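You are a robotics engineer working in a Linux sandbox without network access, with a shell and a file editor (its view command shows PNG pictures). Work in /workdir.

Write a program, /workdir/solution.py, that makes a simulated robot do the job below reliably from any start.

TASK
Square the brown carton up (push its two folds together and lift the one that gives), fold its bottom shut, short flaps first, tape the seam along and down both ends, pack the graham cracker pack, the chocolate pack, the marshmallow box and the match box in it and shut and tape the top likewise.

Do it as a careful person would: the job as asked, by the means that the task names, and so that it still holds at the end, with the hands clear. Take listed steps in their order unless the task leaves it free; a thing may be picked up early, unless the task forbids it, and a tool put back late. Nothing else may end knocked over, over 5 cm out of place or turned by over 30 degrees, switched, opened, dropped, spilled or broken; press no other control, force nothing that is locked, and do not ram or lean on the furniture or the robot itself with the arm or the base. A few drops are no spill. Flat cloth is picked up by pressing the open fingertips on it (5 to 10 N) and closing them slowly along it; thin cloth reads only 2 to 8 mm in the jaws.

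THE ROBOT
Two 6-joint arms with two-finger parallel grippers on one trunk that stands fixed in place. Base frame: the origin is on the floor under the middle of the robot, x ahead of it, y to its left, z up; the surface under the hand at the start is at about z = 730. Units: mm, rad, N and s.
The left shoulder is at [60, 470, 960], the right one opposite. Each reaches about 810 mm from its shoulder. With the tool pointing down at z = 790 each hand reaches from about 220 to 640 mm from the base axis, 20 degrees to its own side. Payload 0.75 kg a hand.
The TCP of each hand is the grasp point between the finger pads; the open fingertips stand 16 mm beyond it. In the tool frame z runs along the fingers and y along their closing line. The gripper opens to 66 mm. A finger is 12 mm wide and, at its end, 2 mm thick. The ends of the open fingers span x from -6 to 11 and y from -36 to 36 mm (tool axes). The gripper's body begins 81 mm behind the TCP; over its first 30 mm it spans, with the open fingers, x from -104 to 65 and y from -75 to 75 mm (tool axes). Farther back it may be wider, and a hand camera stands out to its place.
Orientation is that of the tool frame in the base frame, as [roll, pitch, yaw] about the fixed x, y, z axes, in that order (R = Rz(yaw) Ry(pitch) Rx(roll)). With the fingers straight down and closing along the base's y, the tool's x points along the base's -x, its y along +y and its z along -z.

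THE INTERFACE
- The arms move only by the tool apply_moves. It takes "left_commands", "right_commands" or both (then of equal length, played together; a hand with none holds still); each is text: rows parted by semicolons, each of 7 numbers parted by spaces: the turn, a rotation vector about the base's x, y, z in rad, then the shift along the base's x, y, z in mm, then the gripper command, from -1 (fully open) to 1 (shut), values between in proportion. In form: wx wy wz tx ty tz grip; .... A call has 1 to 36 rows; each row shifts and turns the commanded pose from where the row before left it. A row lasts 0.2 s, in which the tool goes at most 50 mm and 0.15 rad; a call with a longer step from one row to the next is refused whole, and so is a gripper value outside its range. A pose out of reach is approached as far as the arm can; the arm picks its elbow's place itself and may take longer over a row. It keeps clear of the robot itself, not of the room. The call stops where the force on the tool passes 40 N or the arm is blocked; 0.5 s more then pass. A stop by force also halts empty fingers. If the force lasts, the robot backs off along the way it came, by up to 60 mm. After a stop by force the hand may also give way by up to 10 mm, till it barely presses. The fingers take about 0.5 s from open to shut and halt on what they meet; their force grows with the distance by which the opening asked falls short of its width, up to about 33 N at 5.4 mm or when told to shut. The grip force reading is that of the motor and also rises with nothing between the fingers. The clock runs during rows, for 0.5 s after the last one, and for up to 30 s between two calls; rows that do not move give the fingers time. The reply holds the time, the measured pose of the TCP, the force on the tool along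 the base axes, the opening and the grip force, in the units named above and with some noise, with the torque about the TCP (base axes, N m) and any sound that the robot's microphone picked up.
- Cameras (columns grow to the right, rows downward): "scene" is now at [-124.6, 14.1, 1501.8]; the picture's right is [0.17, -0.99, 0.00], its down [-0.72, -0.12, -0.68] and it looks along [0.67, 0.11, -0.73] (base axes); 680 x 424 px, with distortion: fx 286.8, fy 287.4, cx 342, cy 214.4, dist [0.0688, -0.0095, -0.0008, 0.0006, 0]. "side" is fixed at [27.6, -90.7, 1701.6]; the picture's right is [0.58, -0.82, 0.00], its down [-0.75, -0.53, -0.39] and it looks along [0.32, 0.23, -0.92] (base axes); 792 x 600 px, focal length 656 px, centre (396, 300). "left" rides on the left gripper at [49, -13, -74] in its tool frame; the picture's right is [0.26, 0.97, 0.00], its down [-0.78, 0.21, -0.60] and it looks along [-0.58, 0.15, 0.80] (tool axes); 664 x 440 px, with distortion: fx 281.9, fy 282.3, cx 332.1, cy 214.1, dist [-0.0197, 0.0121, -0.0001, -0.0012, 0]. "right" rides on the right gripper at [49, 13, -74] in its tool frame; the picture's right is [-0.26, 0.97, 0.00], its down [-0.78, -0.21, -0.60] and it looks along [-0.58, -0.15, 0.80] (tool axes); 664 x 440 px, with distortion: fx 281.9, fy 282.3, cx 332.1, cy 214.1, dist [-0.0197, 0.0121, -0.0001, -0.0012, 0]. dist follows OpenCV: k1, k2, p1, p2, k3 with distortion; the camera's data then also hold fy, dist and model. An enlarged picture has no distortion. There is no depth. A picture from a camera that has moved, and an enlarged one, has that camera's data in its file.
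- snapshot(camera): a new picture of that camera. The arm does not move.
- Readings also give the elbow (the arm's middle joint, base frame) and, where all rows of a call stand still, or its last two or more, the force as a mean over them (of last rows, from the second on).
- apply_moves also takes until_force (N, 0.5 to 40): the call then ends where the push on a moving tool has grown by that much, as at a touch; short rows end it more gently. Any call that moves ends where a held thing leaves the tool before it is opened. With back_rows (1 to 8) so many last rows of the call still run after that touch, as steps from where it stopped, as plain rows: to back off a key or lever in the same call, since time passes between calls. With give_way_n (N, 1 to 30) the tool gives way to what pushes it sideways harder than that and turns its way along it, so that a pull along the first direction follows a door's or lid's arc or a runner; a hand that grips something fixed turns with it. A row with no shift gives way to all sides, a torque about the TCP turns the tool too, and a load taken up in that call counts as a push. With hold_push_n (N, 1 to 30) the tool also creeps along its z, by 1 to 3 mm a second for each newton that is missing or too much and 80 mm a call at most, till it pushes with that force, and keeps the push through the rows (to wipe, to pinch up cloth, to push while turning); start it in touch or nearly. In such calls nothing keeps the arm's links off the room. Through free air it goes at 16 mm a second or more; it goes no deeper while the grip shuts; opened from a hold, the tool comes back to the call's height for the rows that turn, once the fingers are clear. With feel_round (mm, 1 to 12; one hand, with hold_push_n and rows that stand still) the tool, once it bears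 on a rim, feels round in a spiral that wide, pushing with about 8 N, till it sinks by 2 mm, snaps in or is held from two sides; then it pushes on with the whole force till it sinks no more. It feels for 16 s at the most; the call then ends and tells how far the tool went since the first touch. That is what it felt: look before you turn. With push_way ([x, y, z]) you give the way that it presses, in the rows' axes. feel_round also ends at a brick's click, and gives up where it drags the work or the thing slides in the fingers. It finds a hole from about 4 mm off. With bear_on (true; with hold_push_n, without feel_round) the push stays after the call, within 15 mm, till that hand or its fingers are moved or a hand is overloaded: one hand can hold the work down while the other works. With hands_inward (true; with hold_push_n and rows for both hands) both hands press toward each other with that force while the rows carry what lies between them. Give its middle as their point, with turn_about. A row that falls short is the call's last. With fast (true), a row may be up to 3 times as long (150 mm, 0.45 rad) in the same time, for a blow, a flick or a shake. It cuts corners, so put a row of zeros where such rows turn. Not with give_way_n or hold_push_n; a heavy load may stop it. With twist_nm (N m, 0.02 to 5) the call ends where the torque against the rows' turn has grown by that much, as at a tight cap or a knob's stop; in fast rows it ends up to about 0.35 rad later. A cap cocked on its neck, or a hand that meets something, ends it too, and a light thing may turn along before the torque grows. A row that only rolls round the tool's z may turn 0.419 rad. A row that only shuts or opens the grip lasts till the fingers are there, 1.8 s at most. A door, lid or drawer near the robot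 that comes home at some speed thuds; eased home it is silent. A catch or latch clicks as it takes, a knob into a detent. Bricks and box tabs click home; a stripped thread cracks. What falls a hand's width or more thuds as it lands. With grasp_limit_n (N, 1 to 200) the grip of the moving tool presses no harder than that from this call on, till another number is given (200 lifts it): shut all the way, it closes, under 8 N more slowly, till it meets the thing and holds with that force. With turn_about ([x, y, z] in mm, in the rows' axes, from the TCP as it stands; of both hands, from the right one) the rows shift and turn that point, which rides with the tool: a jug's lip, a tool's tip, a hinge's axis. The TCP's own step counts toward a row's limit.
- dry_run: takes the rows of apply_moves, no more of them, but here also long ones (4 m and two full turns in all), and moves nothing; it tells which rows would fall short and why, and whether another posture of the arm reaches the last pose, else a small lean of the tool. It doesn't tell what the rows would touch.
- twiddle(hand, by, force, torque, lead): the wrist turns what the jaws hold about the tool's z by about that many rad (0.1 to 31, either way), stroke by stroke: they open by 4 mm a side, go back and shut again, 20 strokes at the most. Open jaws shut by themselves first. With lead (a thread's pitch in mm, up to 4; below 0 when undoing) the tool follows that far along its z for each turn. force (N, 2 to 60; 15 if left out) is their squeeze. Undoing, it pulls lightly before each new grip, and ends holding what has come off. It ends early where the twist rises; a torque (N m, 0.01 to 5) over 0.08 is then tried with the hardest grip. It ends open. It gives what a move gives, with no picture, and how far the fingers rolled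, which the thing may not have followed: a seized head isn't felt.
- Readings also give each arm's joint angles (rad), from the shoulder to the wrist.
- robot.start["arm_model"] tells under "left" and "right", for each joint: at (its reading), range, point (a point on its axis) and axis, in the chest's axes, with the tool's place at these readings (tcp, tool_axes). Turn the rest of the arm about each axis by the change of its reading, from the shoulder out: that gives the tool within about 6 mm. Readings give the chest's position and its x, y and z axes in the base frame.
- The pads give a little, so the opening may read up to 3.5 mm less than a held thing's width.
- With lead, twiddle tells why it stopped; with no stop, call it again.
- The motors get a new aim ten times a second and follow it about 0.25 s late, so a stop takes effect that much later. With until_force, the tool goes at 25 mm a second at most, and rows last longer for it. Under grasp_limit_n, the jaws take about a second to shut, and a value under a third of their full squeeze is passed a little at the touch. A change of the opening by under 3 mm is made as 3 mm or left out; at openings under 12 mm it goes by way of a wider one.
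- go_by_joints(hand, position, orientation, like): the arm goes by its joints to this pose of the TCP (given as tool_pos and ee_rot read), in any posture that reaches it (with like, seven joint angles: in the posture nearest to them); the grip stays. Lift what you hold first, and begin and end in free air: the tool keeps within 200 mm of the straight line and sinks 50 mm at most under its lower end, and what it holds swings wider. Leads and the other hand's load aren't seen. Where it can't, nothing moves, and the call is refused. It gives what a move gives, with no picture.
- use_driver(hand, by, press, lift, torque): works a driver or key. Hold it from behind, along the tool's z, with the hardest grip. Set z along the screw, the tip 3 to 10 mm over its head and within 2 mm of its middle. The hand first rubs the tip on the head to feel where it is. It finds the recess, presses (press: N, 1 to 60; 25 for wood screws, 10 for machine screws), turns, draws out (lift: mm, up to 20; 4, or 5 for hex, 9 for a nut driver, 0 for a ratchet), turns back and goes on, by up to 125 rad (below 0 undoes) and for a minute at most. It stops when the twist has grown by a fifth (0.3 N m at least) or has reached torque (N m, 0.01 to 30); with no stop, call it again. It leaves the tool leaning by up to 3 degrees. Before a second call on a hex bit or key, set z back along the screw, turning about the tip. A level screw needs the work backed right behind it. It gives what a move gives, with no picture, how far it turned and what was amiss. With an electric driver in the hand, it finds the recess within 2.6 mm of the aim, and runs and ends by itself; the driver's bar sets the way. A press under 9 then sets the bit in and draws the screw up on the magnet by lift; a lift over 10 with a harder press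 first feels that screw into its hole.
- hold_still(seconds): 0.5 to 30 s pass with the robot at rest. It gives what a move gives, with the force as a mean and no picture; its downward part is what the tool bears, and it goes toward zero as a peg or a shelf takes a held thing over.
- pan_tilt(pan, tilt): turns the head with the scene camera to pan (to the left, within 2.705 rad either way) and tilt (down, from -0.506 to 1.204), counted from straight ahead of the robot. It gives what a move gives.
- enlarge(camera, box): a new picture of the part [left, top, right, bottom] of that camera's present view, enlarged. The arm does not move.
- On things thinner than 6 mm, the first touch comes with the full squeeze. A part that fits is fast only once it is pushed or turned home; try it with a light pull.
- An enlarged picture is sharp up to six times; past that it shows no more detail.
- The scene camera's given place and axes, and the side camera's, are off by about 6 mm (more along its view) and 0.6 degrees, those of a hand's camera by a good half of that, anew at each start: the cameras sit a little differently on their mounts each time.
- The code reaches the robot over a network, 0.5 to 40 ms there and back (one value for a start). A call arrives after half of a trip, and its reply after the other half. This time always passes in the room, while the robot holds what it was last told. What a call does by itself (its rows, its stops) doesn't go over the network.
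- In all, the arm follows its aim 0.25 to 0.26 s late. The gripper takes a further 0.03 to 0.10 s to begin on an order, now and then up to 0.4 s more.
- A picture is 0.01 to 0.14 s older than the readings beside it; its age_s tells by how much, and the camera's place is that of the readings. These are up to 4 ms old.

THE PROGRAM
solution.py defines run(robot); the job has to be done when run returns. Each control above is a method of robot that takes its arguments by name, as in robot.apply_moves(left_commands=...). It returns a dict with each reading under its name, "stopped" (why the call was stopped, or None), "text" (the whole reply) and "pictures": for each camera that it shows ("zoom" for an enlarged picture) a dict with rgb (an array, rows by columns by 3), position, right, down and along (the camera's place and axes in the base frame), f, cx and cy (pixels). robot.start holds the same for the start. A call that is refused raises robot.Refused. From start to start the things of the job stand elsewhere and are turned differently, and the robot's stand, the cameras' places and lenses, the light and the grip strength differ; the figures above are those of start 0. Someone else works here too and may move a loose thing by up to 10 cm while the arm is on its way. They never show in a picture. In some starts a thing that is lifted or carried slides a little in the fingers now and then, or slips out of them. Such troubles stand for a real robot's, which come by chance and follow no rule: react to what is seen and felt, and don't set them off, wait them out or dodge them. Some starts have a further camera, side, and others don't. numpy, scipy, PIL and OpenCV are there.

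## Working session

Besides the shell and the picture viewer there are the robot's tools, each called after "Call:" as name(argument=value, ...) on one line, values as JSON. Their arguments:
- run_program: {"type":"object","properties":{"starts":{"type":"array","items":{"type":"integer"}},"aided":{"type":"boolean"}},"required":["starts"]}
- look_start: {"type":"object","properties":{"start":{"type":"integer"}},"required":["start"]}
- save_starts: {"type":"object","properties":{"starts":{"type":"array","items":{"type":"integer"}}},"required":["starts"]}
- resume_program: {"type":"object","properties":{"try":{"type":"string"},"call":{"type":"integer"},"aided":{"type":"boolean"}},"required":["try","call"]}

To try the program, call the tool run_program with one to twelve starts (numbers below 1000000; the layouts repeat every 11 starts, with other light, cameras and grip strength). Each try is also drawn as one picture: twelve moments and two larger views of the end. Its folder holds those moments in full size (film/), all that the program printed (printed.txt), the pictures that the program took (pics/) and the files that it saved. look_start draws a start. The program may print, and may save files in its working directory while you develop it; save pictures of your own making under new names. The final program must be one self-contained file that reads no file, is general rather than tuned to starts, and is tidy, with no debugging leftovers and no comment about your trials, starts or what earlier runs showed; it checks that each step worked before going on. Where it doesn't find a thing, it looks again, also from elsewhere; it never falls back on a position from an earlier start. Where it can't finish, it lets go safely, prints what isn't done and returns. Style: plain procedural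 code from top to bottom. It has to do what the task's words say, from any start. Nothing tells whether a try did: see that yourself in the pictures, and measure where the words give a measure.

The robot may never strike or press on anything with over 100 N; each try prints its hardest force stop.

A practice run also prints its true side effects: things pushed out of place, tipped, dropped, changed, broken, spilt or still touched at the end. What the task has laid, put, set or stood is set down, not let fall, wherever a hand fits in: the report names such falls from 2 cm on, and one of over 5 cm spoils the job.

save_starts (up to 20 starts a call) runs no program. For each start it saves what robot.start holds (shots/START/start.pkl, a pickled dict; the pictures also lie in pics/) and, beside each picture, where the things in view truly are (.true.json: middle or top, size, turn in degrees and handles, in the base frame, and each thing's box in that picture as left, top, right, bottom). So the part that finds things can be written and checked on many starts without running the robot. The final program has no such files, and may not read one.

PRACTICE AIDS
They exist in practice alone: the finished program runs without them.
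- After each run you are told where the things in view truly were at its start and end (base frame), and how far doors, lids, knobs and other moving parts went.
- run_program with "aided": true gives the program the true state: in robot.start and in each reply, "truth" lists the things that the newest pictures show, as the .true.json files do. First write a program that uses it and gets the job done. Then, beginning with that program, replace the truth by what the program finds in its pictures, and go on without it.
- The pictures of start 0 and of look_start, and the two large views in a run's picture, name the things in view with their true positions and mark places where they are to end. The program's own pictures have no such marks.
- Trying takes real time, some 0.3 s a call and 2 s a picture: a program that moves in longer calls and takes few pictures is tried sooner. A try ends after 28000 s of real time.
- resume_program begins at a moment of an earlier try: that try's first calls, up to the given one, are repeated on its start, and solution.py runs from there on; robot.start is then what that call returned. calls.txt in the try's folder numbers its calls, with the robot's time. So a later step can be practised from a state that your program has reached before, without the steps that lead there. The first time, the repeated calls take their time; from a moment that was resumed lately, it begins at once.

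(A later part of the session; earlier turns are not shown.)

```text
Going after the tape gun, as the tape gun lies where it cannot be slid.
Going after the tape gun, as the tape gun lies out of reach.
Going after the tape gun, as the tape gun lies where it cannot be slid.
Going after the tape gun, as the tape gun lies out of reach.
Going after the tape gun, as the tape gun lies where it cannot be slid.
Going after the tape gun, as the tape gun lies out of reach.
Going after the tape gun, as the tape gun lies where it cannot be slid.

start 10: the program ran to its end; ended at 1160 s after 706 calls; force stops 0; side effects: campfire box back bottom is still touched; campfire box front bottom is still touched; picture: runs/112_start10/film.png
truly, at the start (base frame, mm): brown carton middle [460.0, 10.0, 732.0], turned -90.0 degrees; graham cracker pack middle [320.0, 268.0, 750.0], turned 77.0 degrees; brown carton inside top [415.0, 10.0, 813.0], turned -90.0 degrees; chocolate pack middle [426.0, 298.0, 743.0], turned 97.0 degrees; marshmallow box middle [516.0, 245.0, 751.0], turned -89.0 degrees; match box middle [670.0, 260.0, 743.0], turned 36.0 degrees; brown carton front bottom flap middle [369.0, 10.0, 732.0], turned to 0.0 degrees (shut 90.0, open 0.0); brown carton left bottom flap middle [373.0, 45.0, 738.0], turned to 0.0 degrees (shut 90.0, open 0.0); brown carton back bottom flap middle [369.0, -150.0, 741.0], turned to 0.0 degrees (shut 90.0, open 0.0); brown carton left wall middle [460.0, 45.0, 738.0], turned to 2.0 degrees (shut 90.0, open 0.0); brown carton back wall middle [460.0, -150.0, 741.0], turned to 178.0 degrees (shut 90.0, open 0.0); brown carton right bottom flap middle [373.0, -185.0, 735.0], turned to -0.0 degrees (shut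 90.0, open 0.0); brown carton left top flap middle [547.0, 45.0, 738.0], turned to 0.0 degrees (shut 90.0, open 0.0); brown carton front top flap middle [551.0, 10.0, 732.0], turned to 0.0 degrees (shut 90.0, open 0.0); brown carton back top flap middle [551.0, -150.0, 741.0], turned to 0.0 degrees (shut 90.0, open 0.0)
truly, at the end (base frame, mm): brown carton middle [392.0, -50.0, 861.0], turned 167.0 degrees; graham cracker pack middle [320.0, 268.0, 750.0], turned 77.0 degrees; brown carton inside top [374.0, -130.0, 906.0], turned 167.0 degrees; chocolate pack middle [426.0, 298.0, 743.0], turned 97.0 degrees; marshmallow box middle [516.0, 245.0, 751.0], turned -89.0 degrees; match box middle [604.0, 364.0, 743.0], turned -1.0 degrees; brown carton right bottom flap middle [297.0, -113.0, 908.0], turned to 89.7 degrees (shut 90.0, open 0.0); brown carton front bottom flap middle [383.0, -89.0, 913.0], turned to 88.6 degrees (shut 90.0, open 0.0); brown carton back bottom flap middle [361.0, -169.0, 913.0], turned to 88.7 degrees (shut 90.0, open 0.0); brown carton right wall middle [258.0, -103.0, 861.0], turned to 88.7 degrees (shut 90.0, open 0.0); brown carton back wall middle [352.0, -209.0, 861.0], turned to 91.3 degrees (shut 90.0, open 0.0); brown carton left bottom flap middle [446.0, -145.0, 908.0], turned to 89.7 degrees (shut 90.0, open 0.0); brown carton right top flap middle [258.0, -103.0, 774.0], turned to 0.0 degrees (shut 90.0, open 0.0); brown carton left wall middle [486.0, -155.0, 861.0], turned to 88.7 degrees (shut 90.0, open 0.0); brown carton front top flap middle [392.0, -48.0, 770.0], turned to -2.3 degrees (shut 90.0, open 0.0); brown carton back top flap middle [353.0, -206.0, 770.0], turned to 4.0 degrees (shut 90.0, open 0.0)
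truly, parts that move: brown carton front bottom flap turns from 90 (shut) to 0 (open) degrees: 0 at the start, 0 to 90.3 on the way, 88.6 at the end; brown carton left bottom flap turns from 90 (shut) to 0 (open) degrees: 0 at the start, 0 to 143.8 on the way, 89.7 at the end; brown carton back bottom flap turns from 90 (shut) to 0 (open) degrees: 0 at the start, -13.8 to 90.3 on the way, 88.7 at the end; brown carton left wall turns from 90 (shut) to 0 (open) degrees: 2 at the start, 2 to 135 on the way, 88.7 at the end; brown carton back wall turns from 90 (shut) to 0 (open) degrees: 178 at the start, 45 to 178 on the way, 91.3 at the end; brown carton right bottom flap turns from 90 (shut) to 0 (open) degrees: -0 at the start, -0 to 142.8 on the way, 89.7 at the end; brown carton left top flap turns from 90 (shut) to 0 (open) degrees: 0 at the start, 0 to 1.1 on the way, 1 at the end; brown carton front top flap turns from 90 (shut) to 0 (open) degrees: 0 at the start, -4.6 to 2.6 on the way, -2.3 at the end
Going after the tape gun, as the tape gun is not in sight.
Going after the tape gun, as the tape gun is not in sight.
Going after the tape gun, as the tape gun is not in sight.
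Going after the tape gun, as the tape gun lies where it cannot be slid.
Going after the tape gun, as the tape gun lies out of reach.
Going after the tape gun, as the tape gun lies where it cannot be slid.
Going after the tape gun, as the tape gun slipped.

start 66: the program ran to its end; ended at 1383 s after 849 calls; force stops 0; side effects: campfire box back bottom is still touched; campfire box front bottom is still touched; picture: runs/112_start66/film.png
truly, at the start (base frame, mm): graham cracker pack middle [295.0, 337.0, 750.0], turned -72.0 degrees; brown carton inside top [340.0, -26.0, 813.0], turned -94.0 degrees; chocolate pack middle [383.0, 172.0, 743.0], turned -79.0 degrees; marshmallow box middle [476.0, 308.0, 751.0], turned -150.0 degrees; match box middle [539.0, 140.0, 743.0], turned 140.0 degrees; brown carton front bottom flap middle [293.0, -23.0, 732.0], turned to 0.0 degrees (shut 90.0, open 0.0); brown carton left wall middle [386.0, 6.0, 738.0], turned to 2.0 degrees (shut 90.0, open 0.0); brown carton left bottom flap middle [299.0, 12.0, 738.0], turned to 0.0 degrees (shut 90.0, open 0.0); brown carton back wall middle [373.0, -188.0, 741.0], turned to 178.0 degrees (shut 90.0, open 0.0); brown carton back bottom flap middle [282.0, -182.0, 741.0], turned to 0.0 degrees (shut 90.0, open 0.0); brown carton front top flap middle [475.0, -35.0, 732.0], turned to 0.0 degrees (shut 90.0, open 0.0); brown carton left top flap middle [474.0, 0.0, 738.0], turned to 0.0 degrees (shut 90.0, open 0.0); brown carton back top flap middle [464.0, -195.0, 741.0], turned to 0.0 degrees (shut 90.0, open 0.0); leaflet middle [728.0, -8.0, 863.0], turned -90.0 degrees
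truly, at the end (base frame, mm): graham cracker pack middle [295.0, 337.0, 750.0], turned -72.0 degrees; brown carton inside top [363.0, -127.0, 906.0], turned 171.0 degrees; chocolate pack middle [401.0, 410.0, 743.0], turned -90.0 degrees; marshmallow box middle [476.0, 308.0, 751.0], turned -150.0 degrees; match box middle [542.0, 204.0, 743.0], turned 89.0 degrees; brown carton right bottom flap middle [285.0, -116.0, 908.0], turned to 89.7 degrees (shut 90.0, open 0.0); brown carton back bottom flap middle [351.0, -166.0, 914.0], turned to 87.9 degrees (shut 90.0, open 0.0); brown carton front bottom flap middle [370.0, -86.0, 913.0], turned to 88.1 degrees (shut 90.0, open 0.0); brown carton right wall middle [245.0, -108.0, 861.0], turned to 87.6 degrees (shut 90.0, open 0.0); brown carton back wall middle [345.0, -206.0, 861.0], turned to 92.4 degrees (shut 90.0, open 0.0); brown carton left bottom flap middle [436.0, -136.0, 908.0], turned to 89.7 degrees (shut 90.0, open 0.0); brown carton right top flap middle [245.0, -108.0, 774.0], turned to 0.0 degrees (shut 90.0, open 0.0); brown carton left wall middle [476.0, -144.0, 861.0], turned to 87.6 degrees (shut 90.0, open 0.0); brown carton back top flap middle [345.0, -206.0, 770.0], turned to 1.0 degrees (shut 90.0, open 0.0); brown carton front top flap middle [376.0, -46.0, 770.0], turned to -0.1 degrees (shut 90.0, open 0.0); brown carton left top flap middle [475.0, -144.0, 774.0], turned to 1.3 degrees (shut 90.0, open 0.0)
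truly, parts that move: brown carton front bottom flap turns from 90 (shut) to 0 (open) degrees: 0 at the start, 0 to 90.3 on the way, 88.1 at the end; brown carton left wall turns from 90 (shut) to 0 (open) degrees: 2 at the start, 2 to 135 on the way, 87.6 at the end; brown carton left bottom flap turns from 90 (shut) to 0 (open) degrees: 0 at the start, 0 to 144.1 on the way, 89.7 at the end; brown carton back wall turns from 90 (shut) to 0 (open) degrees: 178 at the start, 45 to 178 on the way, 92.4 at the end; brown carton back bottom flap turns from 90 (shut) to 0 (open) degrees: 0 at the start, -14.1 to 90.3 on the way, 87.9 at the end; brown carton front top flap turns from 90 (shut) to 0 (open) degrees: 0 at the start, -3.6 to 1.8 on the way, -0.1 at the end; brown carton left top flap turns from 90 (shut) to 0 (open) degrees: 0 at the start, 0 to 1.9 on the way, 1.3 at the end; brown carton back top flap turns from 90 (shut) to 0 (open) degrees: 0 at the start, -1.9 to 5.2 on the way, 1 at the end
Trying again, as a thing is not where it was.
Trying again, as the match box slipped from the fingers.
Going after the tape gun, as the tape gun is not in sight.
Going after the tape gun, as the tape gun slipped.
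Going after the tape gun, as the tape gun is not in sight.
Going after the tape gun, as a pose is out of reach.
Going after the tape gun, as the tape gun is not in sight.
Going after the tape gun, as the tape gun is not in sight.
Going after the tape gun, as the tape gun is not in sight.
Going after the tape gun, as the tape gun is not in sight.
```

```bash
cd /workdir; ls runs | tail -15; wc -l src/*.py
```

```text
111_start7
111_start8
111_start9
112_start0
112_start1
112_start10
112_start2
112_start3
112_start4
112_start5
112_start6
112_start66
112_start7
112_start8
112_start9
  110 src/1kin.py
  314 src/2core.py
  243 src/3see.py
  116 src/4survey.py
  237 src/5things.py
  170 src/6square.py
  198 src/7flaps.py
  146 src/8aretrieve.py
  214 src/8btape.py
  119 src/8cturn.py
   84 src/8dpack.py
   27 src/8erun.py
   79 src/9dev.py
 2057 total
```

```bash
cd /workdir; cat src/8aretrieve.py
```

```text
# ---------------------------------------------------------------- getting the gun back after a fall

# Colours, and points about the hub that have them: on the roll, on the roller and on the handle.
GUN_MARKS = [(('roll', 'red'), np.array([52 * r + z * Z for r in RING for z in (-22, 22)])),
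             (('roll',), np.array([ROLLER - HUB + z * Z for z in (-18, 0, 18)])),
             (('red', 'pink'), np.array([[x, y, z] for x in (-149, -120, -90, -60) for y in (-26, -10) for z in (17, 41)]) - HUB)]
# The hub's height, the pitch and the roll of the gun at rest: on its plate, on its face, and on edge.
GUN_RESTS = [(29, 0, 0), (29, 0, 180), (55, -21, -90), (55, 15, -90), (55, 45, -90), (55, -8, 90)]
HANDLE_END, HANDLE_NECK = vec(-128, -18, 29), vec(-65, -18, 29)
# A fallen gun is hung over a free place, and laid down there with its nose at a spot and its handle along a yaw.
FREE_PLACE, NOSE_SPOT, LAYING_YAW = vec(450, -440, TABLE), vec(530, -330, TABLE), 62


def fit_gun(views, near):
    """The hub's place and the attitude with which the gun best covers its colours in all views, and no table or paper."""
    votes = [(view, points, np.float32(mask(view, *colours) & spanned(mask(view, 'table'))) - 0.3 * np.float32(mask(view, 'table', 'paper')))
             for view in views for colours, points in GUN_MARKS]

    def scores(guesses):
        attitudes = Rotation.from_euler('ZYX', guesses[:, 3:], degrees=True).inv().as_matrix()
        return sum(mask_at(view, cells, guesses[:, None, :3] + points @ attitudes).sum(axis=1) / len(points) ** 0.5 for view, points, cells in votes)

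    fits, chance = [], np.random.default_rng(0)
    for height, pitch, roll in GUN_RESTS:
        guesses = vec(*near[:2], TABLE + height, 0, pitch, roll) + vec(90, 90, 0, 180, 0, 0) * chance.normal(size=(24000, 6))
        for scale in (1, 0.7, 0.5, 0.3, 0.2, 0.1):
            best, spread = guesses[np.argsort(-scores(guesses))[:int(10 + 50 * scale)]], scale * vec(16, 16, 2, 14, 2 + 8 * (roll == -90), 1)
            guesses = np.r_[best, best[chance.integers(len(best), size=1500)] + spread * chance.normal(size=(1500, 6))]
        fits.append(best[0])
    note('   fit', scores(np.array(fits)) / len(views), fits[np.argmax(scores(np.array(fits)))], gun_truth(), 'call', CALLS[0])
    best = fits[np.argmax(scores(np.array(fits)))]
    need(scores(best[None])[0] > 2 * len(views), 'the tape gun cannot be made out')
    return best[:3], gun_attitude(*best[3:])


def see_fallen_gun():
    views = list(looks(vec(560, -380, TABLE), 750))[1:]
    near = next((middle for view in views for middle, *_ in blobs(view, 'red', 35)), None)
    need(near is not None, 'the tape gun is not in sight')
    hub = fit_gun(views, near)[0]
    views += filter(None, [view_from('right', [vec(min(hub[0], x), y, 1080) for x in (600, 520, 440, 360)], hub) for y in (-320, -560)])
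    return fit_gun(views, hub)


def level(way):
    return unit(way * vec(1, 1, 0))


def backed(pose, by):
    return pose[0] - by * pose[1][:, 2], pose[1]


def first_path(paths, *bulks):
    """The first of some paths that the right hand can follow; at its start it keeps off the table, the carton and other bulks."""
    for path in paths:
        above = raised(backed(path[0], 45), 55)
        if (ease('right', path[0]) > 0.1 and in_reach('right', [above, path[0]], [state['bulk'], *bulks])
                and hand_points('right', posture('right', path[0]))[:, 2].min() > TABLE + 4
                and clear('right', climb('right', posture('right', above), 70)[-1:])
                and plan({'right': path}, 15, {'right': posture('right', above)})):
            return path
    return None


def pinch_gun(pose):
    """Take a light hold of a part of the gun, about which it can swing."""
    travel('right', raised(backed(pose, 45), 55))
    go('right', backed(pose, 45))
    settle('right')
    need(go('right', pose, step=6) and lag('right') @ pose[1][:, 2] < 8, 'the fingers came down on something')
    jaws(right=0, grasp_limit_n=10)
    rep('   pinch', 'right'); dlook((550, -350, 780), 800)
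    need(14 < gap('right') < 42, 'the fingers missed the tape gun')


def hanging_paths(hub, attitude, on_edge):
    """Paths from a pinch on the handle's end to where the gun hangs over the free place."""
    way, end = level(attitude[:, 0]), hub + attitude @ (HANDLE_END - HUB)
    end[2] = max(end[2] - 18, TABLE + 6)
    swing = about(Z, -np.arctan2(*(end - SHOULDER['right'])[1::-1]))
    for closing in [turn(Z, skew) @ attitude[:, 2] for skew in (0, 14, -14)] if on_edge else [attitude[:, 1], -attitude[:, 1]]:
        lifted = [(FREE_PLACE + 325 * Z, swing @ frame(leaning(way, lean), closing)) for lean in (0, -15, 0)]
        for lean in (0, 15, -15, 30, -30):
            yield [(end, frame(leaning(way, lean), closing))] + lifted


def towing_paths(hub, attitude):
    """Paths from a pinch on the roller or on the handle's neck that draw the gun out past the carton, toward the free place."""
    on_roller = [turn(Z, aside - 17) @ turn(Y, tilt) for aside in range(-60, 61, 15) for tilt in range(0, 360, 10)]
    on_neck = [turn(X, roll) @ turn(Y, tilt) for roll in range(0, 360, 30) for tilt in range(-50, 51, 10)]
    for spot, depth, grips in ((ROLLER, 18, on_roller), (HANDLE_NECK, 10, on_neck)):
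        start, end = (hub + attitude @ (point - HUB) for point in (spot, HANDLE_END))
        last = np.r_[np.clip((start + FREE_PLACE - end)[:2], (320, -590), (600, -350)), start[2]]
        tools = [attitude @ grip @ turn(Z, flip) for grip in grips for flip in (0, 180) if grip[0, 2] < 0.8]
        # Best are fingers that slant and close level and across the gun; they come more upright on the way.
        tools.sort(key=lambda R: abs(R[2, 2] + 0.75) + abs(R[2, 1]) / 2 + abs(R[:, 1] @ unit(start - hub)))
        for R in (R for R in tools if R[2, 2] < -0.5):
            attitudes = [frame(R[:, 2] - more * (Z - R[2, 1] * R[:, 1]), R[:, 1]) for more in (0, 0.3, 1)]
            yield [(start + (last - start) * part + depth * tool[:, 2], tool) for part, tool in zip((0, vec(0.2, 0.6, 0), 1), attitudes)]


def lay_flat(spin, on_edge):
    """Stand the hanging gun on its nose, and tilt it over onto its plate; spin is the tool's roll that turns its face up."""
    way = turn(Z, LAYING_YAW) @ X
    axis = np.cross(way, Z)
    R = turn(axis, 15) @ turn(Z, LAYING_YAW) @ DOWN @ turn(Z, spin)
    end = NOSE_SPOT + 29 * way - 265 * R[:, 2]
    last, most = (62, 60) if on_edge else (69, 35)
    arc = [(NOSE_SPOT + turn(axis, tilt) @ (end - NOSE_SPOT), turn(axis, min(tilt, most)) @ R) for tilt in np.linspace(0, last, 9)]
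    need(play({'right': blend(state['right']['q'], posture('right', raised(arc[0], 45)))}) and go('right', arc, step=10), 'the tape gun does not come down')
    rep('   laid', 'right'); dlook((480, -420, 780), 700)


def retrieve_gun():
    """Hang a fallen gun by its handle and lay it down the right way up, or else tow it to where that can be done."""
    hub, attitude = see_fallen_gun()
    on_edge = abs(attitude[2, 2]) < 0.6
    roll = hub, level(attitude[:, 0]), vec(36, 36, 46 if on_edge else 14)
    hanging = first_path(hanging_paths(hub, attitude, on_edge), roll)
    path = hanging or first_path(towing_paths(hub, attitude), roll)
    need(path, 'the tape gun lies out of reach')
    note('   hang' if hanging else '   tow', path[0][0], 'tool', path[0][1][:, 2] * 100)
    pinch_gun(path[0])
    need(go('right', path[1:], step=12), 'the tape gun slipped')
    rep('   there', 'right')
    if hanging:
        jaws(right=0, grasp_limit_n=FULL_SQUEEZE)
        lay_flat(90 if on_edge else 180 * (attitude[2, 2] * attitude[:, 0] @ frame(-Z, path[0][1][:, 1])[:, 0] > 0), on_edge)
    jaws(right=66)
    go('right', raised(backed(aim('right'), 45), 15), step=10)


def bring_gun(goal):
    """Get the gun to lie at a pose, from wherever it is; returns the pose that it has then."""
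    for step in [lambda: shove_gun(goal), retrieve_gun] * 6 + [lambda: shove_gun(goal)]:
        try:
            pose = step()
            if pose is not None:
                return pose
        except Trouble as trouble:
            note('   TROUBLE', repr(trouble), where(trouble))
            print('Going after the tape gun, as %s.' % trouble)
        withdraw('right')
    raise Trouble('the tape gun cannot be got back')
```

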